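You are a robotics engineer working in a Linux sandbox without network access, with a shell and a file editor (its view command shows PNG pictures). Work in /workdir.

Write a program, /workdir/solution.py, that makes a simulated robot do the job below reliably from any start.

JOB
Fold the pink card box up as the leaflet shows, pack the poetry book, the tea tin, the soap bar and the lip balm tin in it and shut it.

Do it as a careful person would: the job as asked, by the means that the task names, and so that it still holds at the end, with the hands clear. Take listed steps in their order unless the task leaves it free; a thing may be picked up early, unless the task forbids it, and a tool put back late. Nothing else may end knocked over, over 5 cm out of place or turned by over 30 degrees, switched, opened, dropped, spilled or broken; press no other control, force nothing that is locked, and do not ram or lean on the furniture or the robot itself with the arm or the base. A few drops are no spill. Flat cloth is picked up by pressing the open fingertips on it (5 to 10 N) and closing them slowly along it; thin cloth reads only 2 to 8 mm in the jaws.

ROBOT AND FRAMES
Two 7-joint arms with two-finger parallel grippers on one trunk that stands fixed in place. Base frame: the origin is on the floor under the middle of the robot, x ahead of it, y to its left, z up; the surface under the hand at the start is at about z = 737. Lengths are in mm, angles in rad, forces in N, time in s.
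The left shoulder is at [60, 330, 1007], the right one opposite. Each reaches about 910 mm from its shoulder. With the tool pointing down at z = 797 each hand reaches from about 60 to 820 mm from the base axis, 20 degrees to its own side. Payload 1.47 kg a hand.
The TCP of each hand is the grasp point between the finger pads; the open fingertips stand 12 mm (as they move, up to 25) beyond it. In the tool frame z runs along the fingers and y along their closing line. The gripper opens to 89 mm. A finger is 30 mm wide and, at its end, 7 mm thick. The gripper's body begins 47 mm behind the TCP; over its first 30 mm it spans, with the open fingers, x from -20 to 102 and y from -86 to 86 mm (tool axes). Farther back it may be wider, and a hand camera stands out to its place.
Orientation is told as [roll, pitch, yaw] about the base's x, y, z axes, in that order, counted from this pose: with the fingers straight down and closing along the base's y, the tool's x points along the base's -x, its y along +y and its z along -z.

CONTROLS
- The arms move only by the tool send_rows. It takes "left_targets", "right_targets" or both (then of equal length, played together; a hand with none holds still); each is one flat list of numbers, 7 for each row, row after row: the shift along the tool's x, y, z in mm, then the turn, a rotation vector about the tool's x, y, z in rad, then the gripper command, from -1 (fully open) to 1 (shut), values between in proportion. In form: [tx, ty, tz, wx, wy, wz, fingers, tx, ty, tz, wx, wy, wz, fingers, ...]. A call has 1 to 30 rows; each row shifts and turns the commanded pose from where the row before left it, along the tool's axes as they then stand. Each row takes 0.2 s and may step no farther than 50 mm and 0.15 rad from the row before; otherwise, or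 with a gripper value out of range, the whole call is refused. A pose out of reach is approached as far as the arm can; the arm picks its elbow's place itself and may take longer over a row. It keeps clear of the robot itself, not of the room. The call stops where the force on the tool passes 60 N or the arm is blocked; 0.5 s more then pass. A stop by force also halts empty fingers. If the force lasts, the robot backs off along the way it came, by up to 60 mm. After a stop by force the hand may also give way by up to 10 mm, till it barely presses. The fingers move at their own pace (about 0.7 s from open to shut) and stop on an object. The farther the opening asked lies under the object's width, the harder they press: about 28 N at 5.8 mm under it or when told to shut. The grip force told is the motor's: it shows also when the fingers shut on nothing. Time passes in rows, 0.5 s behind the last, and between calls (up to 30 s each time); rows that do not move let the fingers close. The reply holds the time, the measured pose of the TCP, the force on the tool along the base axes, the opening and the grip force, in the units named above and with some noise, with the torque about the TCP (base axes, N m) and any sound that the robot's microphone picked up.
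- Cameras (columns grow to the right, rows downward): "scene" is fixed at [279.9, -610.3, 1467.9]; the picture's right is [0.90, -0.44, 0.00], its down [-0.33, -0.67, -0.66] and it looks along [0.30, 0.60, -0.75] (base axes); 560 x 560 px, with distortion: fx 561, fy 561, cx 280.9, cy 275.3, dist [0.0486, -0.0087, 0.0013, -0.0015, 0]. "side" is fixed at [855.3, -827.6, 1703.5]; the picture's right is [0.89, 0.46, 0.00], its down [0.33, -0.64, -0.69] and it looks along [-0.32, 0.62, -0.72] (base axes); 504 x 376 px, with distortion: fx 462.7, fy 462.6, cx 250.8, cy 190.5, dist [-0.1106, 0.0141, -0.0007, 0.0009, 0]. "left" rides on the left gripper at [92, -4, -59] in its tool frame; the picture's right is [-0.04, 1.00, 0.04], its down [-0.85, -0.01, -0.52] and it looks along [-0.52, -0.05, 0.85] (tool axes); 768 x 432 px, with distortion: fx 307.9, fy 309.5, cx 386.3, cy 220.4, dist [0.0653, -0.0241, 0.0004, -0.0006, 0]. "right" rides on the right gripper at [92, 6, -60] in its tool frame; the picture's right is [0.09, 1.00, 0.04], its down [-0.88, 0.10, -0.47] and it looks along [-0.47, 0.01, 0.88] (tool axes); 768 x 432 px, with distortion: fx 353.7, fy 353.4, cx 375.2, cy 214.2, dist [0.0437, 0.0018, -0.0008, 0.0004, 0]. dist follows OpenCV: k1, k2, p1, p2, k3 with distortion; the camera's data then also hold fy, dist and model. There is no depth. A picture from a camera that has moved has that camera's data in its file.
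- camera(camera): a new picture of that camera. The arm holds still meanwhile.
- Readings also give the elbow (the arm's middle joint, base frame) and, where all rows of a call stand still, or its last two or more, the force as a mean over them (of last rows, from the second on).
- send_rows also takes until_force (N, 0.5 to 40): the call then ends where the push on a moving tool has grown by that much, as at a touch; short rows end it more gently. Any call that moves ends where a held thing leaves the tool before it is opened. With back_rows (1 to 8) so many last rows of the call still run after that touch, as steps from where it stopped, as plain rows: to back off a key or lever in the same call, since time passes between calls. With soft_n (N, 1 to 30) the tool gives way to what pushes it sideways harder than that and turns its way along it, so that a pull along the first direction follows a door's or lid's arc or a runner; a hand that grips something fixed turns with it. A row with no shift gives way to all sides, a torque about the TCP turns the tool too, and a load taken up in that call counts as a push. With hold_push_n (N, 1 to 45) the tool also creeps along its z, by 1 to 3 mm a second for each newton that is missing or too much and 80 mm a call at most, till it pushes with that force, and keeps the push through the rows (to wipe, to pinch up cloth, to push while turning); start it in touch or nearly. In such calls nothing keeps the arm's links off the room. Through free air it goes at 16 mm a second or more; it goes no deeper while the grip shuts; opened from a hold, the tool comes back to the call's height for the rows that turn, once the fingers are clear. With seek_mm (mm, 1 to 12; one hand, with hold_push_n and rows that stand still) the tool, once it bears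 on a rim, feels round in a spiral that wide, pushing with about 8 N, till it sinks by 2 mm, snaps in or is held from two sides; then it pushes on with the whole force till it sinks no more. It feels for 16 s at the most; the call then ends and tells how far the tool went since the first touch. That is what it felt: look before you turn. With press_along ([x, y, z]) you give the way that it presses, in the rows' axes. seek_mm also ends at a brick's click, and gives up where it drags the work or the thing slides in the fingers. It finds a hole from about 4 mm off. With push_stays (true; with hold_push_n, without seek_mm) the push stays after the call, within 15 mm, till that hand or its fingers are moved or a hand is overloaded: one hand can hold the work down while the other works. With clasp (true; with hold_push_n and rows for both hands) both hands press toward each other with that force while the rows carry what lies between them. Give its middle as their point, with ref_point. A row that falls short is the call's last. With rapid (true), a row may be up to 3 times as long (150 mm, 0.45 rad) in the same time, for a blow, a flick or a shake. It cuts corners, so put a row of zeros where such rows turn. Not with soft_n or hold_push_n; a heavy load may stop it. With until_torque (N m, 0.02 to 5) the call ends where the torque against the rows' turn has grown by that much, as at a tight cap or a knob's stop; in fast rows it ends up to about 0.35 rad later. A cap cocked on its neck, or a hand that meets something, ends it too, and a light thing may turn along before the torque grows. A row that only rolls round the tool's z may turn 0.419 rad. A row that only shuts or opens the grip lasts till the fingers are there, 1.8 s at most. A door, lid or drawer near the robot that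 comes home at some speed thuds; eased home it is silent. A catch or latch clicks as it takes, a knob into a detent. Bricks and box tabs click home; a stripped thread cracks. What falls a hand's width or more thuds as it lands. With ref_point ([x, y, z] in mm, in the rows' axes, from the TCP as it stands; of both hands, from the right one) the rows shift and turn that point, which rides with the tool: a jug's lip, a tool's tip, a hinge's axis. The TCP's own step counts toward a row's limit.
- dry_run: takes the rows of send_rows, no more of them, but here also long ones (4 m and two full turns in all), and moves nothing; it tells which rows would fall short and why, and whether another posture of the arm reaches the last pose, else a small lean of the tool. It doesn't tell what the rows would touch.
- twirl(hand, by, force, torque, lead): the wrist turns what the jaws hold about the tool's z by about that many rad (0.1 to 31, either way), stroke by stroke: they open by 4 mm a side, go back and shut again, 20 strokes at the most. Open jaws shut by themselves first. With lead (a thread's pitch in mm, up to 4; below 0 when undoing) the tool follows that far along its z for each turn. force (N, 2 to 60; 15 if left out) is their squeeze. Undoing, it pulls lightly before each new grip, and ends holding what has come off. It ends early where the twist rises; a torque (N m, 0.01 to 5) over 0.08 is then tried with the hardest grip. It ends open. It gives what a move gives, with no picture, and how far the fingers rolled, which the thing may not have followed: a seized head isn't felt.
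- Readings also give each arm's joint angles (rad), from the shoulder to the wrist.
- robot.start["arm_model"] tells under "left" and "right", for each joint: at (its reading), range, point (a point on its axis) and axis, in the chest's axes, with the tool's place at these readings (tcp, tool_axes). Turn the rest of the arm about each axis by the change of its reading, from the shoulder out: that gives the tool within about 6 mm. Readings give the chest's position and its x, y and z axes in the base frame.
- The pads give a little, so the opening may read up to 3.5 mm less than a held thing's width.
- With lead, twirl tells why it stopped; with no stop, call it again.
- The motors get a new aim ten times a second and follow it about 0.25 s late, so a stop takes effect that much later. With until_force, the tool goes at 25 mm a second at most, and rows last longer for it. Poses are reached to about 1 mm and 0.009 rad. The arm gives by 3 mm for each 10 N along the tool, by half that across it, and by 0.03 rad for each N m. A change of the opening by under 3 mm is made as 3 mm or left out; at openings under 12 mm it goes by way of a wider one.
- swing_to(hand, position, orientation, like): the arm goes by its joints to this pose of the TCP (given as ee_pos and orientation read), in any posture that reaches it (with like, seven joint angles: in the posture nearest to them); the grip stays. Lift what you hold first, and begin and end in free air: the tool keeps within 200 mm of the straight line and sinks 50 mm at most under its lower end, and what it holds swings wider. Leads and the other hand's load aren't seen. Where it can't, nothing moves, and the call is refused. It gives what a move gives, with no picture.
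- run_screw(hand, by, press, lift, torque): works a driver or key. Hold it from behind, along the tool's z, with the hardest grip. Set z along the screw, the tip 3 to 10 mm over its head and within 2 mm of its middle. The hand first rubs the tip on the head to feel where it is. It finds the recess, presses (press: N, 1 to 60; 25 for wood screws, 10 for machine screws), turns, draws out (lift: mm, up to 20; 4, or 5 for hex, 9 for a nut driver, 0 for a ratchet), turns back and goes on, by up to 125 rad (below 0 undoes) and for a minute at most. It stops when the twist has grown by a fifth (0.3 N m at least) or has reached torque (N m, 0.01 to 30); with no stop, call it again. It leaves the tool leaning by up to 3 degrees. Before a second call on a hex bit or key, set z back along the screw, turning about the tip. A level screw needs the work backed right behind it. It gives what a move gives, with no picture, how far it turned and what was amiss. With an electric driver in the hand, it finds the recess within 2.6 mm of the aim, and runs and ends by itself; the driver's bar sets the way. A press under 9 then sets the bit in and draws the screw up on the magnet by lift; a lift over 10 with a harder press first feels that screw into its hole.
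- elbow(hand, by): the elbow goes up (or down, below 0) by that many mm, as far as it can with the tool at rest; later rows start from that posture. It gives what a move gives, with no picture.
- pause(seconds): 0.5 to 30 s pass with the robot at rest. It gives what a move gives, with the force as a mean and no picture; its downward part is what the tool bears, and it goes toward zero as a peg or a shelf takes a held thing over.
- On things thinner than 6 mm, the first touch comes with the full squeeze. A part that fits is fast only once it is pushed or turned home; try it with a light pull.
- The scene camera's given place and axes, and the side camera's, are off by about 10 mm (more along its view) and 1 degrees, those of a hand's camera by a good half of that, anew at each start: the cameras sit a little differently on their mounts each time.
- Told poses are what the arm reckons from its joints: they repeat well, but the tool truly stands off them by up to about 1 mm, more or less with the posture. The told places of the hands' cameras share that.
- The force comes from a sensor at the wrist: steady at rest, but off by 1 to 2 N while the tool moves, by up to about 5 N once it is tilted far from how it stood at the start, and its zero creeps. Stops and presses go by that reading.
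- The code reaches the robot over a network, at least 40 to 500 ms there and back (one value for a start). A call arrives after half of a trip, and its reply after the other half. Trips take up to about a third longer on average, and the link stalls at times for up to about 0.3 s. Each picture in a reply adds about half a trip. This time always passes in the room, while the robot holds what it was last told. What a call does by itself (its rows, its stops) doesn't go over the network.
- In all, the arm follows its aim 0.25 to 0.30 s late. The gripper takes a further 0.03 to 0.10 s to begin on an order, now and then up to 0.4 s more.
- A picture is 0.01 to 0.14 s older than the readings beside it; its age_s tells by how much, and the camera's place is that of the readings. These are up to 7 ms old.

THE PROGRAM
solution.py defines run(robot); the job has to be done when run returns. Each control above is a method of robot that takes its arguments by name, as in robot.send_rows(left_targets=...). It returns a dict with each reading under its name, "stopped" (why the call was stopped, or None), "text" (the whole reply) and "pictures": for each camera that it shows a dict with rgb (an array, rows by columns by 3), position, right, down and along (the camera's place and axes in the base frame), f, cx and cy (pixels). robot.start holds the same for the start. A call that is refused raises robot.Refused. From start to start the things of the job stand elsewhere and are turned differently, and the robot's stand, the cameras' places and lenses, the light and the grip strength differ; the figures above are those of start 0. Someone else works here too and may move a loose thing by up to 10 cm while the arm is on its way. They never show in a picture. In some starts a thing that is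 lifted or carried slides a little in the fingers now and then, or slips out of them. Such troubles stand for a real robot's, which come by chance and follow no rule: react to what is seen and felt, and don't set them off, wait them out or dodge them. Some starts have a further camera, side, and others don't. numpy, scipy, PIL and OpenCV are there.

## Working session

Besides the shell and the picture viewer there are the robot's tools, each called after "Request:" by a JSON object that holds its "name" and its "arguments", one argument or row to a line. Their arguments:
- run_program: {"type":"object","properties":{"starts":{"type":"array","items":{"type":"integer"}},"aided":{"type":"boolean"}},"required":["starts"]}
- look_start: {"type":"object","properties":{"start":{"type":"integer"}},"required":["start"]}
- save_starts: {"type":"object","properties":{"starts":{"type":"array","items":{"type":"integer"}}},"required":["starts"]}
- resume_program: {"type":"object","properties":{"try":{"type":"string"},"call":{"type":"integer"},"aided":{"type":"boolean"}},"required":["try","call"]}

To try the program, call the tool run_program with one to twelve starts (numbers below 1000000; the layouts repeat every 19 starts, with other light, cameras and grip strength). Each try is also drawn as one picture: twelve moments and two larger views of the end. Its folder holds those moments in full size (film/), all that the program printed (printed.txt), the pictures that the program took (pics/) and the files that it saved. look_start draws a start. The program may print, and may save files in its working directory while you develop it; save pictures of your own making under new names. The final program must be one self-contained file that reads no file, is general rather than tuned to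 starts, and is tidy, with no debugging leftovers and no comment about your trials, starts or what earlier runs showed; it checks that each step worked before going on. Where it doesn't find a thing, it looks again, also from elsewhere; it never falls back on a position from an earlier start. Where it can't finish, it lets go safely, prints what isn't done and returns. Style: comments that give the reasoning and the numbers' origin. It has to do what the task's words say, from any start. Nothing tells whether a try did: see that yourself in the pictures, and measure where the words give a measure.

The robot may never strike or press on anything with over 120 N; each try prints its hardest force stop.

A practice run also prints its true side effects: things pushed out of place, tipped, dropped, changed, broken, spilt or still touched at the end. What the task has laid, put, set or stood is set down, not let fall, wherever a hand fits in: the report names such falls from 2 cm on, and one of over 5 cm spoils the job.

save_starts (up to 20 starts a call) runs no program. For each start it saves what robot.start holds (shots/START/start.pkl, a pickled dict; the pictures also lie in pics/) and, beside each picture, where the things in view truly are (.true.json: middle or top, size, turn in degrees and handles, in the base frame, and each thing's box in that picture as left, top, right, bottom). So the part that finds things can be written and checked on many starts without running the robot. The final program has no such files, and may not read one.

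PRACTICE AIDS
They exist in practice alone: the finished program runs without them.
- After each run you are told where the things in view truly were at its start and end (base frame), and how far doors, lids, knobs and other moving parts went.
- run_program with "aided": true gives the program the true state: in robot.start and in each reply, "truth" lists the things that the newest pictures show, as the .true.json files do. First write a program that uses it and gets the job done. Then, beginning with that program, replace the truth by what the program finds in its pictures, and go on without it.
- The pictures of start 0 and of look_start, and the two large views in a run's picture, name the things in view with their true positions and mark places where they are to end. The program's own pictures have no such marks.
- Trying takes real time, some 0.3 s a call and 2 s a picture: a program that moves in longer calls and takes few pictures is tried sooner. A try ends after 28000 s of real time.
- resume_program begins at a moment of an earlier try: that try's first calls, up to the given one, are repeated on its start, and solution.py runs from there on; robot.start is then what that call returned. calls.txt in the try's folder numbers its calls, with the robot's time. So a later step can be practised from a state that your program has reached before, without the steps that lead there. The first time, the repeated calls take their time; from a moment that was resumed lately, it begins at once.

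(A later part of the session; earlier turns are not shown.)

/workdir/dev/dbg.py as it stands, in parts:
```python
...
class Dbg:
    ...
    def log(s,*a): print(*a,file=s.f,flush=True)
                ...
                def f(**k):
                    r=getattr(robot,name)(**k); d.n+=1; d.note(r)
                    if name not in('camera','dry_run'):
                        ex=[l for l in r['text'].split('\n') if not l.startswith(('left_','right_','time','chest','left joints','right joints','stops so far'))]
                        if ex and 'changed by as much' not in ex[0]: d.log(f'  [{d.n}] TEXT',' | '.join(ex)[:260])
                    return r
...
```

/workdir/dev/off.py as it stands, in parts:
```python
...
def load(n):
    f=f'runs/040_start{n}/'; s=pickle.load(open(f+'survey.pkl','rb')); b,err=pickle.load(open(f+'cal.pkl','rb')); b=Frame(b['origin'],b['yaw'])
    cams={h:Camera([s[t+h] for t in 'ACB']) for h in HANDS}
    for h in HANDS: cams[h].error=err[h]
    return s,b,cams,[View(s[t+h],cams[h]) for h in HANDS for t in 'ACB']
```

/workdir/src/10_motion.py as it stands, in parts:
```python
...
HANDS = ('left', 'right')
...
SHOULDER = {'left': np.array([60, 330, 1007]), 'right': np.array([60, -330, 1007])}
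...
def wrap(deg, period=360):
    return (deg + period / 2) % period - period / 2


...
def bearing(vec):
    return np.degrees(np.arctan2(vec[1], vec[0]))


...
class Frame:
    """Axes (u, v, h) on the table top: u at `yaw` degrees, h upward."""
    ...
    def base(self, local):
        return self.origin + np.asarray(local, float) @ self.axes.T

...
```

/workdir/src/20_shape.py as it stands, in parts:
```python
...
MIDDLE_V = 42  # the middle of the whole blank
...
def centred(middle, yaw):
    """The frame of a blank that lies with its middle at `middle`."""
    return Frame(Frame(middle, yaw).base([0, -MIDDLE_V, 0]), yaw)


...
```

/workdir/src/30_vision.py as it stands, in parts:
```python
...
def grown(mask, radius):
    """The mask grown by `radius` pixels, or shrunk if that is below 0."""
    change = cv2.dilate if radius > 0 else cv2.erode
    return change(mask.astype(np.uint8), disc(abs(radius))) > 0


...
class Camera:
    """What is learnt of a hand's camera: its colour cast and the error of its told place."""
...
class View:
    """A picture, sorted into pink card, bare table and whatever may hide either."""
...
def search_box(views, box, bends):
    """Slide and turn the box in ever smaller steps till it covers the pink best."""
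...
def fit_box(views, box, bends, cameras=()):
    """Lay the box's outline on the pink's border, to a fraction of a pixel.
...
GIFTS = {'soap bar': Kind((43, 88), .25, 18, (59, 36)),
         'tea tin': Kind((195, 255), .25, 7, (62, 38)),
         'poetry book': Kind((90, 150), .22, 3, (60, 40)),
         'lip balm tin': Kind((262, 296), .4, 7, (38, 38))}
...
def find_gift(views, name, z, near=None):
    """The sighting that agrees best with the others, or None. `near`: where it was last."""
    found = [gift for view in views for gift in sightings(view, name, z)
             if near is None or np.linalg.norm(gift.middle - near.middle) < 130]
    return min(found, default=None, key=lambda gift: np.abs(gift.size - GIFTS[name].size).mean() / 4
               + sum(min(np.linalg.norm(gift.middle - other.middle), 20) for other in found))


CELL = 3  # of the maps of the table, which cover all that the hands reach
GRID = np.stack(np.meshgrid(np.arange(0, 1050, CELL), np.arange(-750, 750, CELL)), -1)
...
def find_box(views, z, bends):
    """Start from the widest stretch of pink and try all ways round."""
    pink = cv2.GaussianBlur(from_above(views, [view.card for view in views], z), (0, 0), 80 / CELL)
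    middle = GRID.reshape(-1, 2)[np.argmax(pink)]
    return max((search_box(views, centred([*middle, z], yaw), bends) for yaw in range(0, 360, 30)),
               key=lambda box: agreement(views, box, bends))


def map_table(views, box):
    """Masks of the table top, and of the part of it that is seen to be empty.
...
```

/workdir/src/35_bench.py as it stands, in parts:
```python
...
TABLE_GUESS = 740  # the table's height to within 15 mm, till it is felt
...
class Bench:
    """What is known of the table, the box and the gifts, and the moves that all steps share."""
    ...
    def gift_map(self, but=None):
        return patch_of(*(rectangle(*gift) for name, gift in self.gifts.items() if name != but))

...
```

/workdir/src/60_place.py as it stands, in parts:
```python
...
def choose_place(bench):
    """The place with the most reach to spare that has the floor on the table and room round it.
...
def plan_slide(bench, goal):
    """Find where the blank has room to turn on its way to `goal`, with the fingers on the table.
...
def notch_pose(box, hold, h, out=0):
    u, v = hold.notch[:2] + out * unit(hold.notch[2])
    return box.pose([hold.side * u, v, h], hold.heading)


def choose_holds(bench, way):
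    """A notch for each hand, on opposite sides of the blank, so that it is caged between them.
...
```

Request:
{"name": "run_program", "arguments": {
  "starts": [2001],
  "aided": true
}}

```text
start 2001: the program ran to its end; ended at 244 s after 112 calls; force stops 0; side effects: none; picture: runs/066_start2001/film.png
truly, at the start (base frame, mm): pink card box middle [529.0, -1.0, 733.0], turned 101.0 degrees; poetry book middle [481.0, -230.0, 740.0], turned -77.0 degrees; pink card box inside top [527.0, -1.0, 734.0], turned 101.0 degrees; tea tin middle [648.0, 235.0, 741.0], turned -51.0 degrees; soap bar middle [513.0, 287.0, 741.0], turned -55.0 degrees; lip balm tin middle [572.0, -203.0, 740.0], turned -77.0 degrees; pink card box right front ear middle [581.0, 140.0, 733.0], turned to -0.0 degrees (shut 90.0, open 0.0); pink card box right side middle [505.0, 125.0, 733.0], turned to 0.0 degrees (shut 90.0, open 0.0); pink card box right back ear middle [431.0, 111.0, 733.0], turned to 0.0 degrees (shut 90.0, open 0.0); pink card box left lid wing middle [405.0, -144.0, 733.0], turned to 0.0 degrees (shut 90.0, open 0.0); pink card box left back ear middle [479.0, -141.0, 733.0], turned to 0.0 degrees (shut 90.0, open 0.0); pink card box wall top middle [628.0, 18.0, 733.0], turned to -0.0 degrees (shut 90.0, open 0.0); pink card box front wall middle [603.0, 14.0, 733.0], turned to -0.0 degrees (shut 90.0, open 0.0); pink card box inner wall middle [652.0, 23.0, 733.0], turned to -0.0 degrees (shut 90.0, open 0.0); pink card box left side middle [553.0, -127.0, 733.0], turned to 0.0 degrees (shut 90.0, open 0.0); pink card box right lid wing middle [361.0, 86.0, 733.0], turned to 0.0 degrees (shut 90.0, open 0.0)
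truly, at the end (base frame, mm): pink card box middle [406.0, 33.0, 733.0], turned -88.0 degrees; poetry book middle [413.0, -225.0, 740.0], turned -76.0 degrees; pink card box inside top [408.0, 33.0, 734.0], turned -88.0 degrees; tea tin middle [648.0, 235.0, 741.0], turned -51.0 degrees; soap bar middle [513.0, 287.0, 741.0], turned -55.0 degrees; lip balm tin middle [572.0, -203.0, 740.0], turned -77.0 degrees; pink card box right side middle [410.0, -95.0, 733.0], turned to -0.0 degrees (shut 90.0, open 0.0); pink card box left side middle [402.0, 162.0, 733.0], turned to 0.0 degrees (shut 90.0, open 0.0); pink card box right back ear middle [485.0, -92.0, 733.0], turned to 0.0 degrees (shut 90.0, open 0.0); pink card box left back ear middle [477.0, 163.0, 733.0], turned to -0.0 degrees (shut 90.0, open 0.0); pink card box right front ear middle [332.0, -97.0, 733.0], turned to 0.0 degrees (shut 90.0, open 0.0); pink card box left front ear middle [324.0, 159.0, 733.0], turned to -0.0 degrees (shut 90.0, open 0.0); pink card box right lid wing middle [558.0, -79.0, 733.0], turned to 0.0 degrees (shut 90.0, open 0.0); pink card box left lid wing middle [551.0, 155.0, 733.0], turned to 0.0 degrees (shut 90.0, open 0.0); pink card box back wall middle [482.0, 36.0, 733.0], turned to -0.0 degrees (shut 90.0, open 0.0); pink card box front wall middle [330.0, 31.0, 733.0], turned to -0.0 degrees (shut 90.0, open 0.0)
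truly, parts that move: pink card box right front ear turns from 90 (shut) to 0 (open) degrees: -0 at the start, -0 to -0 on the way, 0 at the end; pink card box right side turns from 90 (shut) to 0 (open) degrees: 0 at the start, 0 to 0 on the way, -0 at the end; pink card box right back ear turns from 90 (shut) to 0 (open) degrees: 0 at the start, 0 to 0 on the way, 0 at the end; pink card box left lid wing turns from 90 (shut) to 0 (open) degrees: 0 at the start, 0 to 0 on the way, 0 at the end; pink card box left back ear turns from 90 (shut) to 0 (open) degrees: 0 at the start, 0 to 0 on the way, -0 at the end; pink card box wall top turns from 90 (shut) to 0 (open) degrees: -0 at the start, -0 to -0 on the way, 0 at the end; pink card box front wall turns from 90 (shut) to 0 (open) degrees: -0 at the start, -0 to -0 on the way, -0 at the end; pink card box inner wall turns from 90 (shut) to 0 (open) degrees: -0 at the start, -0 to -0 on the way, 0 at the end
The box is folded, packed and shut.
```

```bash
cd /workdir && cut -c1-260 runs/066_start2001/log.txt
```

```text
  [7] elbow left -175 z1242 j[-1.4 -0.7  1.1  1.9  0.6  1.6  1.3] 14.6
  [8] TEXT left hand out of reach, approached as far as the arm can: row 1
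  [8] elbow left -72 z1296 j[-0.9 -0.3  1.   1.9  0.3  1.4  1.6] 16.0
survey 1.0
heights {'left': np.float64(731.3648675727088), 'right': np.float64(731.5649766307229)}
[20] seen v01 1.00 err[0.3 1.1] 0.2
goal [406.   30.  731.5] -88 left
way [(array([527.9,  -0.9]), 101), (array([509.2,  39.9]), 101), (array([426.,  30.]), -88), (array([406.,  30.]), -88)] 0
holds {'left': Hold(notch=(120, -115, -45), side=1, heading=180), 'right': Hold(notch=(137.5, 109, 25), side=-1, heading=180)} 12
[23] seen v02 1.00 err[0.2 0.6] 0.3
[26] slide l tip[ 120.2 -117.6 -0.1] F[ 1.1 -1.2 4.6] w0.0 r tip[-137.6 108.8 -0.1] F[-1.5 -0.1 4.5] w0.0 box[-0.2 -0.6 1.5] 101 0
[28] slid l tip[240.3 65.7 -0.1] F[-0.2 -1.8 6.3] w0.0 r tip[-86.2 -25.8 -0.3] F[-1.1 1.6 6.1] w0.0 box[78.7 27.7 1.5] 157 0
[32] seen v03 1.00 err[0.3 0.5] 0.3
way [(array([485.6,  70.6]), 158), (array([484. ,  70.7]), 158), (array([426.,  30.]), -88), (array([406.,  30.]), -88)] 0
pick poetry book right 14 0 [ 413.5 -209.4]
  fly miss {'right': 1.8}
[38] gift poetry book h0 v04 [-40.3 285.2] -53 [62.9 42.3] true[-39.6 286.2 8.5] -54 [61.0, 41.0] 0
[41] gripped 42.3 r tip[-40.5 285.3 5.2] F[-0.2 0.2 0.1] w40.8 box[-0.3 -0.5 1.5] 157 0
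park poetry book [ 414. -225.] 10.533709232953719
  fly miss {'right': 1.7}
[46] lowered 1.3 r tip[-46.8 300.3 5.1] F[0.5 0.9 1.8] w40.8 box[-0.3 -0.5 1.5] 157 0
holds {'left': Hold(notch=(120, -115, -45), side=1, heading=180), 'right': Hold(notch=(137.5, 109, 25), side=-1, heading=180)} 11
[52] seen v05 1.00 err[0.4 0.5] 0.3
[55] slide l tip[ 119.3 -115.8 0.8] F[-0.2 0.1 0.2] w0.0 r tip[-138.4 108.7 -0.1] F[-0.9 0.8 2.9] w0.0 box[-0.4 -0.5 1.5] 157 0
[56] slid l tip[185.2 -28.2 0.2] F[-1.4 -0.9 5. ] w0.0 r tip[-150.7 26.6 -0. ] F[-1.2 0.5 3. ] w0.0 box[21.5 4.2 1.5] -171 0
[60] seen v06 1.00 err[0.8 1. ] 0.1
way [(array([463.4,  73.9]), -171), (array([441.4,  73.3]), -171), (array([406.,  30.]), -87), (array([406.,  30.]), -87)] 0
holds {'left': Hold(notch=(120, -115, -45), side=-1, heading=180), 'right': Hold(notch=(137.5, 109, 25), side=1, heading=180)} 20
[63] seen v07 1.00 err[0.7 1.5] 0.1
[66] slide l tip[-121.8 -115.2 0.1] F[-1. -1.1 5.3] w0.0 r tip[136.9 109.5 1.1] F[0.6 0.4 0.1] w0.0 box[-0.7 -1.5 1.5] -171 0
[68] slid l tip[ 111. -138.1 0. ] F[-2.6 -2.5 7.6] w0.0 r tip[ 19.6 192.3 2.8] F[ 3.6 0.5 11. ] w0.0 box[90.7 25.5 1.5] -118 0
  fly miss {'left': 2.2}
[74] seen v08 1.00 err[0.3 0.3] 0.4
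way [(array([378.1,  33.6]), -118), (array([410.7,  51.3]), -118), (array([406.,  30.]), -88), (array([406.,  30.]), -88)] 0
holds {'left': Hold(notch=(137.5, 109, 25), side=-1, heading=180), 'right': Hold(notch=(137.5, 109, 25), side=1, heading=180)} 29
[77] seen v09 1.00 err[ 1.2 -0.1] 0.6
[80] slide l tip[-138.8 110.4 0.1] F[-1.2 1. 3. ] w0.0 r tip[137.3 110.8 -0. ] F[2.2 0.8 6.1] w0.0 box[-1.2 0.1 1.5] -118 0
[82] slid l tip[-185.5 54.2 0.2] F[-0.3 1.7 3.8] w0.0 r tip[ 53.8 190.8 -0.1] F[ 1.5 -1.2 5.6] w0.0 box[-16.4 22.7 1.5] -89 0
[86] seen v10 1.00 err[ 0.2 -0.2] 0.3
way [(array([403.8,  35.8]), -89), (array([406.,  31.]), -89), (array([406.,  30.]), -88), (array([406.,  30.]), -88)] 0
holds {'left': Hold(notch=(137.5, 109, 25), side=-1, heading=0), 'right': Hold(notch=(137.5, 109, 25), side=1, heading=180)} 29
[89] seen v11 1.00 err[-0.3 0.2] 0.3
  fly miss {'right': 2.1}
[94] slide l tip[-137.5 110.4 0.1] F[-1.5 0.9 5.5] w0.0 r tip[137.2 111.3 -0.3] F[2.3 0.2 5.2] w0.0 box[-0.7 0.8 1.5] -89 0
[96] slid l tip[-132.7 109.2 0.1] F[0.1 1.5 4.7] w0.0 r tip[140.6 115.1 -0. ] F[ 0.9 -1.8 3.9] w0.0 box[2.3 2.8 1.5] -89 0
[100] seen v12 1.00 err[-0.3 -0.2] 0.3
way [(array([405.8,  33.3]), -88), (array([406. ,  30.5]), -88), (array([406.,  30.]), -88), (array([406.,  30.]), -88)] 0
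calibrate [[-0.07, -0.42, 0.16, -0.01, -0.02, 0.13], [0.23, 0.49, -0.19, 0.04, 0.02, -0.06]]
[112] seen v13 1.00 err[-0.4 -0.7] 0.2
STATE BW=-0 FW=-0 IW=0 LBE=-0 LFE=-0 LLW=0 LS=0 L=0 LF=0 RBE=0 RFE=0 RLW=0 RS=-0 WT=0
```

```bash
cd /workdir && cat dev/off.py; cat runs/065_start2001/pics/086_left.json; head -45 runs/065_start2001/calls.txt | tr '\n' ';'; ls runs/065_start2001/pics/*.png | xargs -n1 basename | tr '\n' ' '; ls runs/065_start2001/film
```

```text
"""offline access to the program's code"""
import glob,pickle,time,sys
exec(''.join(l for f in sorted(glob.glob('/workdir/src/*.py')) for l in open(f) if not l.rstrip().endswith('#D')))
np.set_printoptions(precision=1,suppress=True,linewidth=200)
def true_frame(T):
    P=[];Q=[]
    for n,(par,c) in PANELS.items():
        t=T.get({'flap':'lid flap','left wing':'left lid wing','right wing':'right lid wing'}.get(n,n))
        if t and 'ear' not in n and 'wing' not in n: P.append(t['pivot'][:2]); Q.append((c[0]+c[-1])[:2]/2)
    P=np.array(P)@[1,1j];Q=np.array(Q)@[1,1j]; r=np.vdot(Q-Q.mean(),P-P.mean()); r/=abs(r); o=P.mean()-r*Q.mean()
    return Frame([o.real,o.imag,T['pink card box']['foot_top_z'][0]],np.degrees(np.angle(r)))
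def overlay(v,box=None,bends={},masks=False):
    im=v.picture['rgb'][...,::-1].copy()
    if masks: im[v.card]=im[v.card]//2+np.uint8([100,0,120]); im[v.bare]=im[v.bare]//2+np.uint8([0,100,0]); im[v.hidden]=im[v.hidden]//2+np.uint8([120,0,0])
    if box: cv2.polylines(im,[(o*16).astype('i4') for o in v.outlines(box,bends)],True,(255,255,0),1,cv2.LINE_AA,4)
    return im
def sheet(I,n,s=1,path='/tmp/v.png'):
    I=[cv2.resize(i,None,fx=s,fy=s,interpolation=cv2.INTER_AREA) for i in I]; I+=[I[0]*0]*(-len(I)%n)
    cv2.imwrite(path,np.vstack([np.hstack(I[i:i+n]) for i in range(0,len(I),n)]))
def load(n):
    f=f'runs/040_start{n}/'; s=pickle.load(open(f+'survey.pkl','rb')); b,err=pickle.load(open(f+'cal.pkl','rb')); b=Frame(b['origin'],b['yaw'])
    cams={h:Camera([s[t+h] for t in 'ACB']) for h in HANDS}
    for h in HANDS: cams[h].error=err[h]
    return s,b,cams,[View(s[t+h],cams[h]) for h in HANDS for t in 'ACB']
{"position": [598.5, 191.3, 977.7], "right": [0.8959, -0.444, -0.0146], "down": [-0.3605, -0.746, 0.5599], "along": [-0.2596, -0.4963, -0.8284], "f": 351.6, "cx": 372.9, "cy": 228.5, "fy": 352.0, "dist": [0.0484, -0.0039, 0.002, 0.0008, 0], "model": "radial", "age_s": 0.057}1 3.2 s send_rows;2 3.4 s camera;3 3.6 s camera;4 10.0 s send_rows;5 10.2 s camera;6 10.4 s camera;7 14.6 s send_rows;8 15.9 s elbow;9 16.1 s camera;10 16.4 s camera;11 24.9 s send_rows;12 26.2 s elbow;13 28.6 s send_rows;14 30.1 s send_rows;15 35.7 s send_rows;16 38.2 s send_rows;17 41.5 s send_rows;18 44.8 s send_rows;19 46.2 s send_rows;20 52.0 s send_rows;21 53.6 s send_rows;22 62.2 s send_rows;23 62.4 s camera;24 62.7 s camera;25 64.9 s send_rows;26 66.0 s pause;27 67.1 s send_rows;28 68.2 s pause;29 71.7 s send_rows;30 78.4 s send_rows;31 83.1 s send_rows;32 84.3 s send_rows;33 86.2 s send_rows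;34 87.3 s pause;35 88.4 s send_rows;36 88.5 s camera;37 88.8 s camera;38 90.8 s send_rows;39 90.9 s camera;40 91.2 s camera;41 93.2 s send_rows;42 94.4 s pause;43 97.9 s send_rows;44 104.6 s send_rows;45 105.8 s send_rows;000_left.png 000_right.png 000_scene.png 000_side.png 002_left.png 003_right.png 006_left.png 007_right.png 011_left.png 012_right.png 031_left.png 032_right.png 047_left.png 048_right.png 051_left.png 052_right.png 061_left.png 062_right.png 065_left.png 066_right.png 082_left.png 083_right.png 086_left.png 087_right.png 101_left.png 102_right.png 105_left.png 106_right.png 115_left.png 116_right.png 121_left.png 122_right.png 133_left.png 134_right.png 137_left.png 138_right.png 149_left.png 150_right.png 157_left.png 158_right.png 172_left.png 173_right.png 175_left.png 176_right.png 185_left.png 186_right.png 189_left.png 190_right.png 199_left.png 200_right.png 00_0s.png
01_25s.png
02_41s.png
03_68s.png
04_91s.png
05_112s.png
06_145s.png
07_177s.png
08_221s.png
09_266s.png
10_319s.png
11_363s.png
```

```bash
cd /workdir && cat > dev/t_replay.py <<'EOF'
exec(open('/workdir/dev/off.py').read())
import json
run=sys.argv[1]; z=float(sys.argv[2])
fs=sorted(f for f in glob.glob(run+'/pics/*.png') if '/000' not in f)
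def pic(f):
    p=json.load(open(f[:-4]+'.json')); p={k:(np.array(v) if isinstance(v,list) else v) for k,v in p.items()}; p['rgb']=cv2.imread(f)[...,::-1].copy(); return p
P=[pic(f) for f in fs]
cams={'left':Camera(P[0:6:2]),'right':Camera(P[1:6:2])}
views=[View(p,cams[h]) for h,o in(('left',0),('right',1)) for p in P[o:6:2]]
box=find_box(views,TABLE_GUESS,{}); box,_,sh=fit_box(views,box,{},cams.values())
box,_,sh=fit_box(views,Frame([*box.origin[:2],z],box.yaw),{},cams.values())
b=Bench.__new__(Bench); b.box=box; b.table=Frame([0,0,z],0); b.bends={}; b.gifts={n:find_gift(views,n,z) for n in GIFTS}
b.top,empty=map_table(views,box)
air=(np.cumsum(b.top,axis=1)==0)&(GRID[...,0]>175)
b.clutter=grown(grown(~(empty|air|grown(b.gift_map(),25/CELL)),-2),2)
goal,lead=choose_place(b); print('goal',goal.origin,goal.yaw,lead)
for i in range(6,len(P),2):
    v=[View(P[i],cams['left']),View(P[i+1],cams['right'])]
    bx=find_box(v,z,{}) if i<20 else b.box
    bx,_,sh=fit_box(v,search_box(v,bx,{}),{}); b.box=bx
    print(fs[i][-12:],bx.origin,round(bx.yaw,1),round(sh,2),P[i]['position'],P[i+1]['position'])
    if i%4==0:
        way,sw=plan_slide(b,goal); w=[x for x in way if abs(wrap(x.yaw-way[0].yaw))<=65]
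        holds,w=choose_holds(b,w)
        print('   way',[(way[j].origin[:2],round(way[j].yaw)) for j in(0,5,23,-1)],{h:tuple(x) for h,x in holds.items()},len(w))
pickle.dump((b.top,b.clutter),open('/tmp/maps.pkl','wb'))
EOF
python dev/t_replay.py runs/065_start2001 731.5
```

```text
goal [406.   30.  731.5] -87.5 left
031_left.png [528.5  -1.1 731.5] 101.1 1.0 [645.3  59.7 977.6] [ 461.8 -253.8  974.9]
047_left.png [486.5  70.2 731.5] 157.0 1.0 [498.9 196.5 978.1] [ 655.4 -117.4  975.2]
   way [(array([486.5,  70.2]), 157), (array([484.3,  70.5]), 157), (array([426.,  30.]), -88), (array([406.,  30.]), -88)] {'left': ((120, -115, -45), 1, 180), 'right': ((137.5, 109, 25), -1, 180)} 11
051_left.png [486.6  70.1 731.5] 157.0 1.0 [502.7 201.9 978.2] [ 658.7 -125.1  975.7]
061_left.png [465.3  73.8 731.5] -171.3 1.0 [410.1 189.5 978.3] [705.5  -0.  975.8]
   way [(array([465.3,  73.8]), -171), (array([441.6,  73.4]), -171), (array([406.,  30.]), -88), (array([406.,  30.]), -88)] {'left': ((120, -115, -45), -1, 180), 'right': ((137.5, 109, 25), 1, 180)} 19
065_left.png [465.1  73.6 731.5] -171.3 1.0 [664.4 231.8 977.5] [421.7 -46.8 975. ]
082_left.png [382.9  40.2 731.5] -120.2 0.99 [370.4 292.5 978.2] [492.  -45.2 975.4]
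   way [(array([382.9,  40.2]), -120), (array([411.7,  53. ]), -120), (array([406.,  30.]), -88), (array([406.,  30.]), -88)] {'left': ((137.5, 109, 25), -1, 180), 'right': ((137.5, 109, 25), 1, 180)} 29
086_left.png [381.9  40.1 731.5] -120.0 1.0 [598.5 191.3 977.7] [449.  -70.4 975. ]
101_left.png [383.1  39.9 731.5] -119.7 1.0 [504.  269.  977.2] [519.  -20.8 975.1]
   way [(array([383.1,  39.9]), -120), (array([411.5,  52.6]), -120), (array([406.,  30.]), -88), (array([406.,  30.]), -88)] {'left': ((137.5, 109, 25), -1, 180), 'right': ((137.5, 109, 25), 1, 180)} 29
105_left.png [382.8  40.4 731.5] -119.6 0.99 [597.8 193.9 977.3] [450.7 -69.  975.4]
115_left.png [383.2  40.3 731.5] -119.6 1.0 [502.8 269.  977.5] [520.1 -21.  974.8]
   way [(array([383.2,  40.3]), -120), (array([411.4,  52.6]), -120), (array([406.,  30.]), -88), (array([406.,  30.]), -88)] {'left': ((137.5, 109, 25), -1, 180), 'right': ((137.5, 109, 25), 1, 180)} 29
121_left.png [382.9  40.7 731.5] -119.5 1.0 [597.5 194.7 977.3] [450.9 -69.  975.4]
133_left.png [383.4  40.5 731.5] -119.6 1.0 [503.9 268.7 977.9] [519.2 -21.3 975.2]
   way [(array([383.4,  40.5]), -120), (array([411.4,  52.5]), -120), (array([406.,  30.]), -87), (array([406.,  30.]), -87)] {'left': ((137.5, 109, 25), -1, 180), 'right': ((137.5, 109, 25), 1, 180)} 29
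137_left.png [383.2  40.6 731.5] -119.5 1.0 [597.5 194.  977.9] [452.1 -69.8 975.7]
149_left.png [384.4  40.3 731.5] -119.5 1.0 [503.7 268.4 978.2] [518.5 -21.7 974.8]
   way [(array([384.4,  40.3]), -119), (array([411.4,  52.5]), -119), (array([406.,  30.]), -88), (array([406.,  30.]), -88)] {'left': ((137.5, 109, 25), -1, 180), 'right': ((137.5, 109, 25), 1, 180)} 29
157_left.png [384.4  40.4 731.5] -119.3 1.0 [599.6 194.2 978.4] [452.9 -69.7 974. ]
172_left.png [384.7  40.3 731.5] -119.4 1.0 [503.5 269.3 977.3] [519.2 -22.3 975.2]
   way [(array([384.7,  40.3]), -119), (array([411.4,  52.4]), -119), (array([406.,  30.]), -87), (array([406.,  30.]), -87)] {'left': ((137.5, 109, 25), -1, 180), 'right': ((137.5, 109, 25), 1, 180)} 29
175_left.png [385.   40.9 731.5] -119.4 1.0 [599.4 195.4 977.6] [452.8 -70.  976. ]
185_left.png [384.9  40.5 731.5] -119.4 1.0 [503.7 268.9 978.1] [518.2 -21.6 975.4]
   way [(array([384.9,  40.5]), -119), (array([411.4,  52.4]), -119), (array([406.,  30.]), -88), (array([406.,  30.]), -88)] {'left': ((137.5, 109, 25), -1, 180), 'right': ((137.5, 109, 25), 1, 180)} 29
189_left.png [385.1  40.8 731.5] -119.3 1.0 [599.4 195.  977.8] [452.2 -69.6 975.3]
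199_left.png [387.4  40.5 731.5] -119.0 1.0 [502.8 268.8 977.9] [520.  -22.2 974.8]
   way [(array([387.4,  40.5]), -119), (array([411.2,  52.2]), -119), (array([406.,  30.]), -88), (array([406.,  30.]), -88)] {'left': ((137.5, 109, 25), -1, 180), 'right': ((137.5, 109, 25), 1, 180)} 29
```

```bash
cd /workdir && ls -d runs/06[0-3]*; for d in runs/060* runs/061*; do echo $d; cut -c1-200 $d/log.txt | head -40; done; sed -n '/^dbg.model/,$p' $(ls -d runs/061* | head -1)/solution.py | tail -n +2 | head -50
```

```text
runs/060_start1078
runs/061_start1078
runs/062_start1085
runs/063_start1085
runs/060_start1078
  fly miss {'right': 1.6}
  [51] TEXT stopped in row 5 (left hand): the force on the tool passed its limit at 70 N (the readings are from after the stop); the commanded pose is now the measured one
  fly miss {'left': 1.6}
  [149] TEXT stopped in row 3 (left hand): the force on the tool passed its limit at 60 N (the readings are from after the stop); the commanded pose is now the measured one
  fly miss {'left': 1.7}
  fly miss {'left': 1.5}
  fly miss {'left': 1.6}
runs/061_start1078
  fly miss {'right': 1.5}
  [9] TEXT stopped in row 5 (left hand): the force on the tool passed its limit at 78 N (the readings are from after the stop); the commanded pose is now the measured one
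  [14] TEXT stopped in row 4 (left hand): the force on the tool passed its limit at 60 N (the readings are from after the stop); the commanded pose is now the measured one
  [19] TEXT stopped in row 4 (left hand): the force on the tool passed its limit at 60 N (the readings are from after the stop); the commanded pose is now the measured one
  [39] TEXT stopped in row 6 (left hand): the force on the tool passed its limit at 79 N (the readings are from after the stop); the commanded pose is now the measured one
  [44] TEXT stopped in row 3 (left hand): the force on the tool passed its limit at 77 N (the readings are from after the stop); the commanded pose is now the measured one
  fly miss {'left': 1.9}
  [76] TEXT stopped in row 3 (left hand): the force on the tool passed its limit at 79 N (the readings are from after the stop); the commanded pose is now the measured one
  fly miss {'left': 1.5}
  [145] TEXT stopped in row 3 (left hand): the force on the tool passed its limit at 60 N (the readings are from after the stop); the commanded pose is now the measured one
  [150] TEXT stopped in row 4 (left hand): the force on the tool passed its limit at 60 N (the readings are from after the stop); the commanded pose is now the measured one
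  [155] TEXT stopped in row 5 (left hand): the force on the tool passed its limit at 63 N (the readings are from after the stop); the commanded pose is now the measured one

def restore(robot):
    import base64,zlib
    m=pickle.loads(zlib.decompress(base64.b64decode("eJztnQuUE9UZx7NkdwMIrAeRIhayFIsgiii18hBukMqAC/QoZX32YHY3S4JLsmYTli3ipK0uoqGKTD3Vgwcrtnp8W3xxgCYItVCRx+EpPggo5SFI6gOiLpvO3JnJZuY+ckdAs7v3Owd2Mvc/9/7ud7/vm8lmJhsp/HPTmzZo86SB0cJK96w6CW7VeKpDkravLiRFe/rDs2obhkyvDAQ9Q2aFa0I+dzDobpCiXaYHPZUBf10oGK4MSYulaBFUSlGHv0qVLJbKbPdJ4woqpPnSjdLAsoKyDvdJ3k7RoqpQQ61HOaRD9S+kBferrfZowTXSlClTrk/LBv8rs4WkigXjOsa/fWO07R/Prpbkl9EiTzAYCErejt5zlN69XfW+i+UX3eUeh7f06O2J62/oIwdv3zt12EGwvP6iFUt3HQDb/7fuyNUPlroaem5trHh7F1i5Z8fNjeP3ggcm7Uz/ZM0bMWXccLQo6Jvhha7xFqGjKzM7X2a9o0PnMbYtD0JWb288ZT+ZYf6LPcKpV78Et95/0j9pZC9X8U0vvJ+s7RU/1MW/eeO+9eChaTv/WTp8KTi846W/7pS2qgzhqL0iMAeuTnFAxvH5MX6wqyP0GjvitbvdngbXw4FH3lo7YYRrSdE54z/7uNEFvWhvcNdLQrw8PGDAR8u+iRa653jqcH2V2RthbxMiU2tmrh3tBX3urd16In0c2DTTXsf0dm13xPRTsyTQfFnh8VepAddNCbjS6mDAHyr1uOWFLY4W11W6a+TNxfLQ4zrCA+PTXFKjDBXtCuUV7so7VfUEVNIJSup8VR6t+YmJRYGY8yatuQSuY/aIUAQcFZd0vFPvo5sqMo0zZ1FFff0BXdNZ1WQNNHWQ7cKai/SBOqtD1LtrarT2kb7rj/edpx/fUWkpDQVqtdYRPae8V1ScOdrn93uC2Ud3uaH/m+d1KtfaC0NKiqktQmTYoW6+Y8DAVe/zz9DaF4cSsZru5Qb/ZDVvtK15Zd28TMfVNW4dqd+TD6wvXjdFPxC6I4vIv2vME5sXjleb5VWd4asOKasatcNZmcNpct00NUfDV2Rn/d24rL+2bpqNGzdu3NqaJdmlJU3s2nQzs9SZTkcYpQVySY6zd5tmnJxdKfUpNi1QtGyTg92m0+zdsk3OoUrTCQatqGkZJqd3m2ZY5XTGckpLWrQR9m5zTi6r25yrnGbXZneby2lpdq3DoKU72GlBKxq01KgsSLNrjbj0RXZa0IombYQZl6o149KyyIxL05pxKUGJ4FK0CC4lKBFcihbBJQclikvWorjkoERxyVoUlxyUqJSotVvQlmC0pAAGFrQ4KSGAcbgkLRaXEMBYXIIWK8UHMB4Xr8Xj4gMYj4vX4qXYACbgYrUEXGwAE3CxWpGgxQQlJi2JWkxaaoZqnRa0JFxMUBJxMVoyLhqUZFy0XzIu4jMKLhIPFNxEO8IFZK1ZSkrLNCYrSGmZxmQ8KS3TmMDhuK0QlxLnCC6vIhz3e+FS4hzBBey4lDhHcClpaQU3zo7bnqpIPuCK7Lg/QtHLA9yEBdwIO257KnpnqIoguIAd90coenmA256KntMCrsiO2z6LXh7g5mPRa59VhONaxW3Daclx8xaXEucILiBK23BactzTxxXZcSlxjuBS4hzBdZK1FnB5FclbXEqcI7hnpuihn4H98LgRdtxWX0XOEu6ZqSKtrOjlA26cHbfVFz3AjvsjVBGOaxU3YQE3wo57WkWvfVYRjmsVNw/eL/Iq0u5wnRZwRaK2Dadle8IlBw6KC9hxKXGO4FLi/Czh5mVa5gEuJXAQBKcFXJEdlxLnHFexH6yK/PBp2cqqSCvDRW9sF9mlxMBBlMQ4x95Y72TtlIAbx0sxuMSHWBBcyvNPJlzqE00is9KIS1UaAieHMitwIjmleuAwKLU4Z1JC3DiTUtGyKrlx48aNGzdu3Lhx48aNGzdu3Lhx48aNGzdrBr8d2FFZEw6FPJhvWVa/wnWB+vWs2i/XEwzd2tl/Ea//1p7pC/+039ozfZEgx1WM40LjuIpxXGgm3DSDRQxEVNNxAYM2ZQEhYXQg1TiuYt8Dl3LTSovJuHEb9Tb8jMm4JYpWZNDKuCBOvWmlxWRc5dNjDXcvVRtRP2lWvd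vkpEkVXGV6qigp5sJtzkxtTS5cMZVZCbqTI7IHEnrg5MR1KLjq1JIgB25JcyZw6DEhDw+SOm6KHsLy8Mo/ddXi1BBWhk9lgoweE3rswg6TdAS9kDkhjzMXbkabonshU3eBchwdIZWlhZ03g5y4meRMkLWRbKnitwhRazxNKAhkDxtPE3AHUWvAdcAdRK0BF8AdbLjKHnKhSpkRmslVImFGaCYXtYgZoYlY1Ay4alAS3ZAyI6TjTLiqiHzKiJgRUsRThgFXVAcCDLh2bSAWXKeyo4m8EhEzQpI4tWzcAu1g0tRSKAJx1VRce0RfX+W2MJJWxQVLsrxg64t3WrPmq6YsBBvhnJzSmjLlP0HWJrT5J3QEdZZkXCe82yoLAevgZt2tEQMC1sEpvSVTpnPgqkODlqmScRW4pH6maMFtFjG4JVBTkoUAtxMmbUqHi6shlmrBbTYHZkIPRAMCxE2YS0RE81iTwQt2SOfE4Nrh2NleKEljKiVsU3pMGhAArqIl9ACPOzPDqLgJJIYj+tQicMBkBhftNhMMzQYEe9KGXv1lgqGpJBsBGxEJfad6GWK4/9IkVXHh4C0vNTMjZLybtudEyHi3qcSMgBSpRGaNnGYEJC8i+mDQu4b7Rc0Izfp8m2w5vZDKrGeBGQFJ44Q+CS0qc+I6lP7t6TR6PkRxHUoUKH7LlhJwYdFzmBDwuOplt8OEgMe1OZrUNgMCHtfmUA5xohcxGFy9nzgDrmqiEQG5dohkj2lEcOJxoRWYbnYVKbgFxmsjfOzqjQmDloprMhqu2WjeNRnVuzkQaLhmj1FwES9QcM1SCi56wiTjArOUjIteQJFxUQQyrtlhFFz0soGMiyKQcVEEIi7mMpKIi17Qk3GdFnCBBe9awLXiXQu4GI8RcdFuybiolIiLudwk4mIuN4m4Ijsu5s2dlT/yQcLFXRyTcDFSEi6uWwLuMFy3eFz82yo8rhOrxeNipXhc/HtsPC4eAY8rsuPi34i2CVz8e2E8LrCAi5Vy71JwgQVcrLTdeZfjWsW1UnfxpR+Pi49zPC5gx21l3uW4ZxMXH495W3fPFq7TAq7IjtvKKoMVXHyc43HxcY7HxU8Nj4udGuHy/CzhOi3giuy4Z8u7bRgXsONaCQYr79XyIHY5rmVckR0XH+d4XHyc43GdHLf14eLjHI972n/UlYALOG6e4IrsuPg4x+Ni45yA62y7uIAd18rfWsZOjYCLnRoBFzs1Aq7Ijku+WwQ18t0iqIGzg9vKvIsNHAIudiUIuNipEXCxq0bAxbmB9FEKYMfFagm4WC0B1zZUZMa19KfrMY4g4Vr7TBjRnqGPsBEtGRcNNDIuEsDUBxHYcREtBRfhpeGa/EDFdVrAFdlxzSWK47Y1XMCOa45zGq4pzqm4pjrSlnBNWiquadVouCY30J+oEtlxTS6j4pqCl4prdC8d1xjodFyje6m4JvdScY3uzfG8msG9dFyjy+i4RjdQcB0R49RouGKKGbfAfMMxBddhfmSJgmtcBioucn1Mxi00S8m4SxHp6V9ABjBKPG43rBKHi06JiEtUIrhkpQk3x3N+Wbg5n2/LwnXmkGbjijm0KQsI3xOXaPzBW2gcVzGOC43jKsZxoXFcxTguNI6rGMeFxnEV47jQOK5iHBcax1WM40LjuIpxXGgcVzGOC43jKsZxobUyXPj1rIW1Pn+dNE+K2t2+WfLPgV478kWtZXb5Rb8F43rdfvDvFdP3zXV9fHTA7BtneV2Dr7h428bEQpfSE+aoMnsjPG6C7bvwsxcWumOlK7Y0fJc+Dq4cc/TRD8cOWqW/bv4WtoPOM/o/s//dgatsbwVPXFf26ijb38A1X23+YKXKm4wp45TZ5kven5MZX/9XYZ8Xjs51dZj41PxnulfEWRkf1RicKlNsUMmGlxZda1ulv06n1Dm80uXUsSP9T45qGLk31Vh9waquj93e+/d/OrnyFHT88QxjOFo0K1DlqVF8Gi2s8VSH4FYHd0j6rTRQAF/uE17q8bt9QizhXtTjofdPCbGDOyeL3bbtFlwFq19eePLpQ0Js58h5z/36P+ME8PX4VYemjjpXiNsP33Pe4GnHPdGioNs/w6N0pfQW7xj41aJB9z8suLQND9xru7I8veb8vYLL1rDj02V/vNhD1sae2/R5yTXLDwiuTtetKljmv5ym/Xa+7+iln3rkvXsiE6vnTidoZcragM8f0ildU9SFFFyhJ9UNPRQ9LM2Dq6EJrnl9tY3A0Y2yvac2Tx6g7Z27W+vmrouymmd3eky2x+WDNmgbtXOyOs/R3LBF63Omzli1bZhi8iQL3XN8dfocdeSWjVgyaxLg8+uj50/6y3QBbF+2q/Po2qeNcwTrRtx8bsXkbULsoxevXbvh841C7LMDG/r0+GS12p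wYPPPgjurNAjh897FF3uArQmzH2NLb4r2vVtfl0OsfvgN6dBfA/j0rvr5l+RYBbJq9/jW5S/XoT6o3j/2i+y756KBw3fDjVwmxW3+5/7OfjrtMbR6pvhDAbXtuuGCTQ2bUyT3R4roaX5UHznKBap6oPVRZK6ne2aS53ndC2xi6UXV9tFMoEKiZ7p7jyXhI94cQmyY7oviElBlZnURmb0an8ajNOqW+t8W/Hjnlgr4ZXpho3jfhnL6YuLn8yPo7hNjWI8tnPPlNJyH2ycsntg2V+gggvW/giMLLokJs3Ud/OBXeXyiAE32X3XJV0yghXnivsLbr0Jke74r8zi/v2+bMitMzi9A8UsuseMMoGNRy6jwGs0BtvuEdrbn+ea05WA73qM31Y7Rm7yq46IKrrpi9ee5wDa0yqjX7tKz2eN8lJhXITqrYsT7/fXz7paMFsAcml8M4vdjq8pqvnP3kkNnSM1m88K2Vchau+c2G+5IBtTkx855vPvjZVgEcOdUvPWTCYTkL1T1qWhwp37H5ufeWCmDfxSsvP1q+U4j9u2lF/6eWzFGP3jd7+u4Xn5ebj2w5cMfYBVebxu6th2tmIxOu3u1Z2eTdSfDGJC2TvLuR/LlET9je2fmT2ZvRGZopQOFwtLDeK5+gol3qvOFQacjrKZXTXooWhdx3evySd4K337iOD9215PV3Zk5zSY3yOVQ5s7mrJK89POT/szkJhQ==")))
    dbg.model=m['model']; dbg.lead=m['lead']; b=Bench(robot)
    for h,c in m['cams'].items(): b.cameras[h]=Camera.__new__(Camera); b.cameras[h].__dict__.update(c)
    b.box=Frame(m['box']['origin'],m['box']['yaw']); b.table=Frame([0,0,b.box.origin[2]],0); b.bends=m['bends']; b.arms.bias=m.get('bias',b.arms.bias); b.arms.clicked=m['bends'].get('inner wall',0)>80; b.taken=m['taken']
    b.gifts={n:Gift(*g) for n,g in m['gifts'].items()}
    b.top,b.clutter=(np.unpackbits(m[k])[:GRID[...,0].size].reshape(GRID.shape[:2])>0 for k in('top','clutter'))
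    b.pins={h:(Pose(*p),f) for h,(p,f) in m['pins'].items()}; b.arms.aim={h:Pose(*p) for h,p in m['aim'].items()}
    return b,m
def run(robot):
    bench,m=restore(dbg.wrap(robot)); on=False; only=[]
    try:
        for what,step,*a in steps(m['lead']):
            on=on or what==m['what']
            if on and (not only or any(w in what for w in only)):
                dbg.mark(bench,what); step(bench,*a)
    except Unfinished as e: print('Not done:',e)
    dbg.state()
def run(robot):
    bench,m=restore(dbg.wrap(robot)); arms=bench.arms
    arms.settle(HANDS); bench.step_aside('right')
    T=bench.table
    for heading in -90,60:
      first=True
      for R in 270,320,370,420:
        xy=SHOULDER['left'][:2]+R*unit(-12)
        for depth,step in (-1.5,5),(1,5):
            out=[]
            for d in (-40,-20,0,20,40) if depth<0 else (0,):
                P=lambda h,r=0: T.pose([*(xy+r*unit(d-12)),h],heading)
                if first: bench.withdraw(120,['left']); bench.fly({'left':P(120)}); first=False
                bench.fly({'left':P(12,-20)}); arms.settle(['left'])
                ok=arms.move({'left':P(depth,-20)},step=2,settle=1)
                f0=arms.force('left')[2]
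                ok2=ok and arms.move({'left':P(depth,20)},step=step)
                out.append(f"{d}:{f0:.0f}>{arms.force('left')[2]:.0f} h{T.local(arms.tip('left'))[2]:.1f}"+('' if ok2 else ' STOP'+str(arms.reply['stopped']).split('limit at')[-1][:5]))
                arms.move({'left':raised(arms.aim['left'],12)},step=5)
            print(R,heading,depth,step,' | '.join(out))
```

```bash
cd /workdir && cat runs/061_start1078/printed.txt | cut -c1-200; cat runs/060_start1078/printed.txt | cut -c1-260; python - <<'EOF'
import glob,re
# all slides in debug logs: was a finger left on top of the card?
for d in sorted(glob.glob('/workdir/runs/05[0-9]_*')+glob.glob('/workdir/runs/064_*')+glob.glob('/workdir/runs/04[4-9]_*')):
    try: L=open(d+'/log.txt').read().split('\n')
    except: continue
    o=[]
    for l in L:
        if ' slid ' in l:
            z=[float(m.split()[-1]) for m in re.findall(r'tip\[([^\]]*)\]',l)]
            o.append(f'{z[0]:.1f}/{z[1]:.1f}')
    if o: print(d[-13:],int(d.split('start')[1])%19,' '.join(o))
EOF
```

```text
270 -90 -1.5 5 -40:6>0 h0.1 STOP 78 N | -20:6>1 h0.0 STOP 60 N | 0:4>-0 h0.1 STOP 60 N | 20:4>11 h-0.1 | 40:4>4 h0.1
270 -90 1 5 0:-0>-0 h1.4
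320 -90 -1.5 5 -40:11>1 h0.2 STOP 79 N | -20:7>-0 h0.0 STOP 77 N | 0:6>7 h0.0 | 20:4>6 h0.0 | 40:12>12 h-0.1
320 -90 1 5 0:0>0 h1.0
370 -90 -1.5 5 -40:6>10 h-0.1 | -20:10>0 h-0.1 STOP 79 N | 0:3>4 h-0.3 | 20:7>5 h-0.1 | 40:6>4 h-0.1
370 -90 1 5 0:0>0 h0.4
420 -90 -1.5 5 -40:2>4 h0.0 | -20:2>4 h0.0 | 0:2>3 h0.0 | 20:2>4 h-0.1 | 40:2>4 h0.1
420 -90 1 5 0:-0>-0 h0.6
270 60 -1.5 5 -40:3>4 h0.0 | -20:3>3 h0.0 | 0:7>0 h0.1 STOP 60 N | 20:3>-0 h0.1 STOP 60 N | 40:4>2 h0.0 STOP 63 N
270 60 1 5 0:-0>-0 h0.4
320 60 -1.5 5 -40:4>4 h0.1 | -20:5>4 h0.2 | 0:3>4 h0.0 | 20:6>9 h0.2 | 40:6>7 h0.3
320 60 1 5 0:0>-0 h1.1
370 60 -1.5 5 -40:5>8 h0.1 | -20:2>4 h0.0 | 0:4>7 h-0.0 | 20:3>4 h0.1 | 40:3>4 h0.0
370 60 1 5 0:-0>-0 h1.3
420 60 -1.5 5 -40:4>7 h0.0 | -20:3>3 h0.0 | 0:4>6 h-0.2 | 20:2>4 h0.0 | 40:6>7 h-0.2
420 60 1 5 0:0>0 h0.6
(320, 200) -90 -2 3 0:7>9 h0.0 | 45:3>4 h0.1 | 90:4>5 h0.1 | 135:12>6 h-0.1 | 180:6>4 h0.2 | 225:7>7 h-0.1 | 270:7>10 h0.0 | 315:7>0 h-0.1 STOPTrueed one
(320, 200) -90 -0.7 3 0:3>3 h0.0 | 45:4>2 h0.1 | 90:4>3 h0.1 | 135:4>3 h0.1 | 180:3>4 h0.0 | 225:2>4 h-0.1 | 270:3>6 h-0.0 | 315:2>5 h-0.1
(320, 200) -90 -0.7 6 0:3>5 h-0.0 | 45:-0>-0 h0.3 | 90:5>3 h0.0 | 135:2>3 h-0.1 | 180:6>3 h0.0 | 225:4>3 h0.1 | 270:1>2 h-0.1 | 315:2>-0 h0.1 STOPTrueed one
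(560, 220) -90 -2 3 0:4>5 h0.1 | 45:2>4 h-0.1 | 90:5>5 h0.0 | 135:4>3 h-0.1 | 180:4>3 h-0.2 | 225:5>4 h0.1 | 270:4>5 h0.1 | 315:4>5 h0.1
(560, 220) -90 -0.7 3 0:1>4 h-0.2 | 45:1>0 h-0.3 | 90:2>3 h0.0 | 135:3>2 h-0.2 | 180:2>3 h-0.1 | 225:0>-0 h-0.1 | 270:1>4 h0.0 | 315:2>3 h-0.1
(560, 220) -90 -0.7 6 0:0>3 h-0.1 | 45:2>4 h-0.2 | 90:1>-0 h0.1 | 135:3>2 h0.0 | 180:-0>-0 h0.4 | 225:3>3 h-0.2 | 270:1>0 h0.1 | 315:2>3 h-0.1
044_start1045 0 0.6/0.1
044_start1046 1 -0.2/0.1 -0.2/0.0 -0.2/0.0
044_start1047 2 0.1/0.1
044_start1048 3 -0.3/-0.3
044_start1049 4 0.3/-0.9
044_start1050 5 0.1/0.2
048_start1051 6 0.0/0.1 0.1/0.0 0.0/0.1 0.2/0.2
048_start1052 7 0.0/0.0
048_start1053 8 0.0/-1.1
048_start1054 9 0.2/2.2
048_start1055 10 -0.3/-0.7 -0.1/-0.8 -0.2/-0.7
048_start1056 11 0.2/0.3
048_start1057 12 -0.4/-1.8
051_start1058 13 0.8/0.3 0.7/-0.1 0.8/-0.1 0.6/0.1
051_start1059 14 0.1/0.2
051_start1060 15 -0.1/-0.2
051_start1061 16 -1.1/-0.1
051_start1062 17 -0.2/-1.0 -0.1/-1.1
051_start1063 18 0.3/0.6 0.2/0.5 0.3/0.7
057_start1064 0 -0.6/0.2
057_start1067 3 0.1/-0.5 -1.5/-0.6
057_start1071 7 -0.8/0.2 -0.6/-0.4 -0.9/-0.2 -0.8/-0.2
057_start1072 8 0.4/-1.3 0.4/0.0
057_start1076 12 -0.0/-2.1 -0.1/0.1 0.0/0.3 -0.1/0.3 0.0/0.0 0.0/-0.3
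057_start1077 13 -0.9/0.2
057_start1078 14 0.0/0.0 0.1/0.0
057_start1081 17 0.1/0.9 0.3/1.0
059_start1084 1 0.8/2.3 1.5/1.0 0.4/-0.1
059_start1085 2 3.0/1.2 3.3/-0.1 0.9/0.2 1.1/2.8
059_start1086 3 1.1/3.1 2.7/2.9 0.0/2.8 0.4/3.2 2.9/3.0 2.7/3.0 3.0/3.0 2.8/3.0 2.9/3.1 3.0/2.8
059_start1089 6 1.6/2.8 2.8/3.0 2.7/3.0 0.2/1.0 2.9/2.8 2.7/0.2
059_start1091 8 2.6/0.9 2.8/2.7 0.7/2.6 2.4/2.9 2.6/2.4 0.3/2.4
059_start1095 12 2.3/1.2 0.8/0.2 0.7/1.5 0.1/1.0
059_start1097 14 0.5/2.6 1.5/1.2 0.3/1.2
059_start1101 18 0.9/3.1 2.7/2.9 0.1/1.4 2.8/0.3 0.1/0.8
064_start1067 3 -0.2/-0.2 -0.3/0.1
064_start1087 4 0.0/0.3
064_start1088 5 -0.1/1.2
064_start1090 7 -0.1/-0.3 0.2/2.9 0.8/2.6 1.4/0.1
064_start1092 9 0.0/0.0
064_start1093 10 0.1/0.3 -0.0/0.1
064_start1094 11 0.1/1.1
064_start1098 15 0.2/0.1
064_start1099 16 1.0/-0.1
064_start1105 3 0.6/0.0
```

```bash
cd /workdir && python - <<'EOF'
exec(open('/workdir/dev/off.py').read())
import re
rows=[]
for d in sorted(glob.glob('/workdir/runs/05[0-8]_*')+glob.glob('/workdir/runs/04[2-9]_*')):
    try: L=open(d+'/log.txt').read().split('\n')
    except: continue
    way=None
    for i,l in enumerate(L):
        if l.startswith('way '):
            n=[float(x) for x in re.findall(r'-?\d+\.?\d*',l)]; way=np.array(n[:12]).reshape(4,3) if len(n)>=12 else None
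        if l.startswith('holds') and way is not None:
            try: holds=eval(l[6:l.rindex('}')+1]); cnt=int(l.split()[-1])
            except Exception as e:
                try: holds=eval(l[6:l.rindex('}')+1]); cnt=None
                except: continue
            blk=[]
            for m in L[i+1:]:
                if m.startswith(('way','==')): break
                blk.append(m)
            if not any(' slid ' in m for m in blk): continue
            stop=[m[m.index('stopped'):][:90] for m in blk if 'passed its limit' in m]
            mids=[[*Frame([x,y,0],a).base([0,MIDDLE_V,0]),way[0,2]+wrap(a-way[0,2])] for x,y,a in way]
            w=[centred(r[:3],r[3]) for a,b,c in zip(mids,mids[1:],(5,19,5)) for r in np.linspace(a,b,c)]
            w=[b for b in w if abs(wrap(b.yaw-w[0].yaw))<=65][:cnt]
            o=[]
            for h in HANDS:
                r=[notch_pose(w[0],holds[h],0,12)]+[notch_pose(b,holds[h],0) for b in w]
                R=[(np.linalg.norm((a.pos-SHOULDER[h])[:2]),np.linalg.norm(b.pos-a.pos)) for a,b in zip(r,r[1:]) if np.linalg.norm(b.pos-a.pos)>.5 and abs(wrap(bearing(b.pos-a.pos)-bearing(a.pos-SHOULDER[h])))<55]
                R=[x for x in R if x[0]<420]
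                if R: o.append(f'{h} R{min(R)[0]:.0f}-{max(R)[0]:.0f} len{sum(x[1] for x in R):.0f}')
            if o or stop: print(d[-13:],o,stop)
EOF
```

```text
042_start1008 ['right R362-405 len70'] []
042_start1008 ['right R319-343 len55'] []
042_start1008 ['left R343-367 len36', 'right R343-418 len78'] []
042_start1038 ['left R350-418 len81'] []
042_start1038 ['left R400-418 len22'] []
042_start1038 ['left R256-256 len12'] []
042_start1040 ['left R315-315 len12'] []
044_start1046 ['right R356-401 len70'] []
044_start1046 ['right R283-335 len70'] []
044_start1046 ['right R349-416 len76'] []
044_start1047 ['left R251-251 len12'] []
044_start1050 ['right R360-360 len12'] []
048_start1051 ['right R418-418 len12'] []
048_start1051 ['right R399-419 len51'] []
048_start1053 ['left R371-414 len57'] []
048_start1056 ['right R367-367 len12'] []
048_start1057 ['left R350-418 len81'] []
051_start1058 ['left R406-417 len16'] []
051_start1059 ['left R314-314 len12'] []
051_start1061 ['left R315-315 len12'] []
051_start1063 ['left R360-360 len12'] []
051_start1063 ['right R384-416 len38'] []
057_start1071 ['right R319-415 len102'] []
057_start1071 ['left R352-352 len12'] []
057_start1071 ['left R347-347 len12'] []
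057_start1072 ['left R368-418 len65'] []
057_start1072 ['left R280-280 len12'] []
057_start1076 ['left R350-418 len81'] []
057_start1076 ['left R258-258 len12'] ['stopped in row 13 (left hand): the force on the tool passed its limit at 60 N (the reading']
057_start1076 ['left R258-258 len12'] ['stopped in row 14 (left hand): the force on the tool passed its limit at 60 N (the reading']
057_start1076 ['left R258-258 len12'] ['stopped in row 14 (left hand): the force on the tool passed its limit at 60 N (the reading']
057_start1076 ['left R258-258 len12'] ['stopped in row 15 (left hand): the force on the tool passed its limit at 60 N (the reading']
057_start1076 ['left R258-258 len12'] []
057_start1077 ['left R406-418 len16'] []
057_start1078 ['left R315-315 len12'] ['stopped in row 14 (left hand): the force on the tool passed its limit at 60 N (the reading']
057_start1078 ['left R314-314 len12'] []
```

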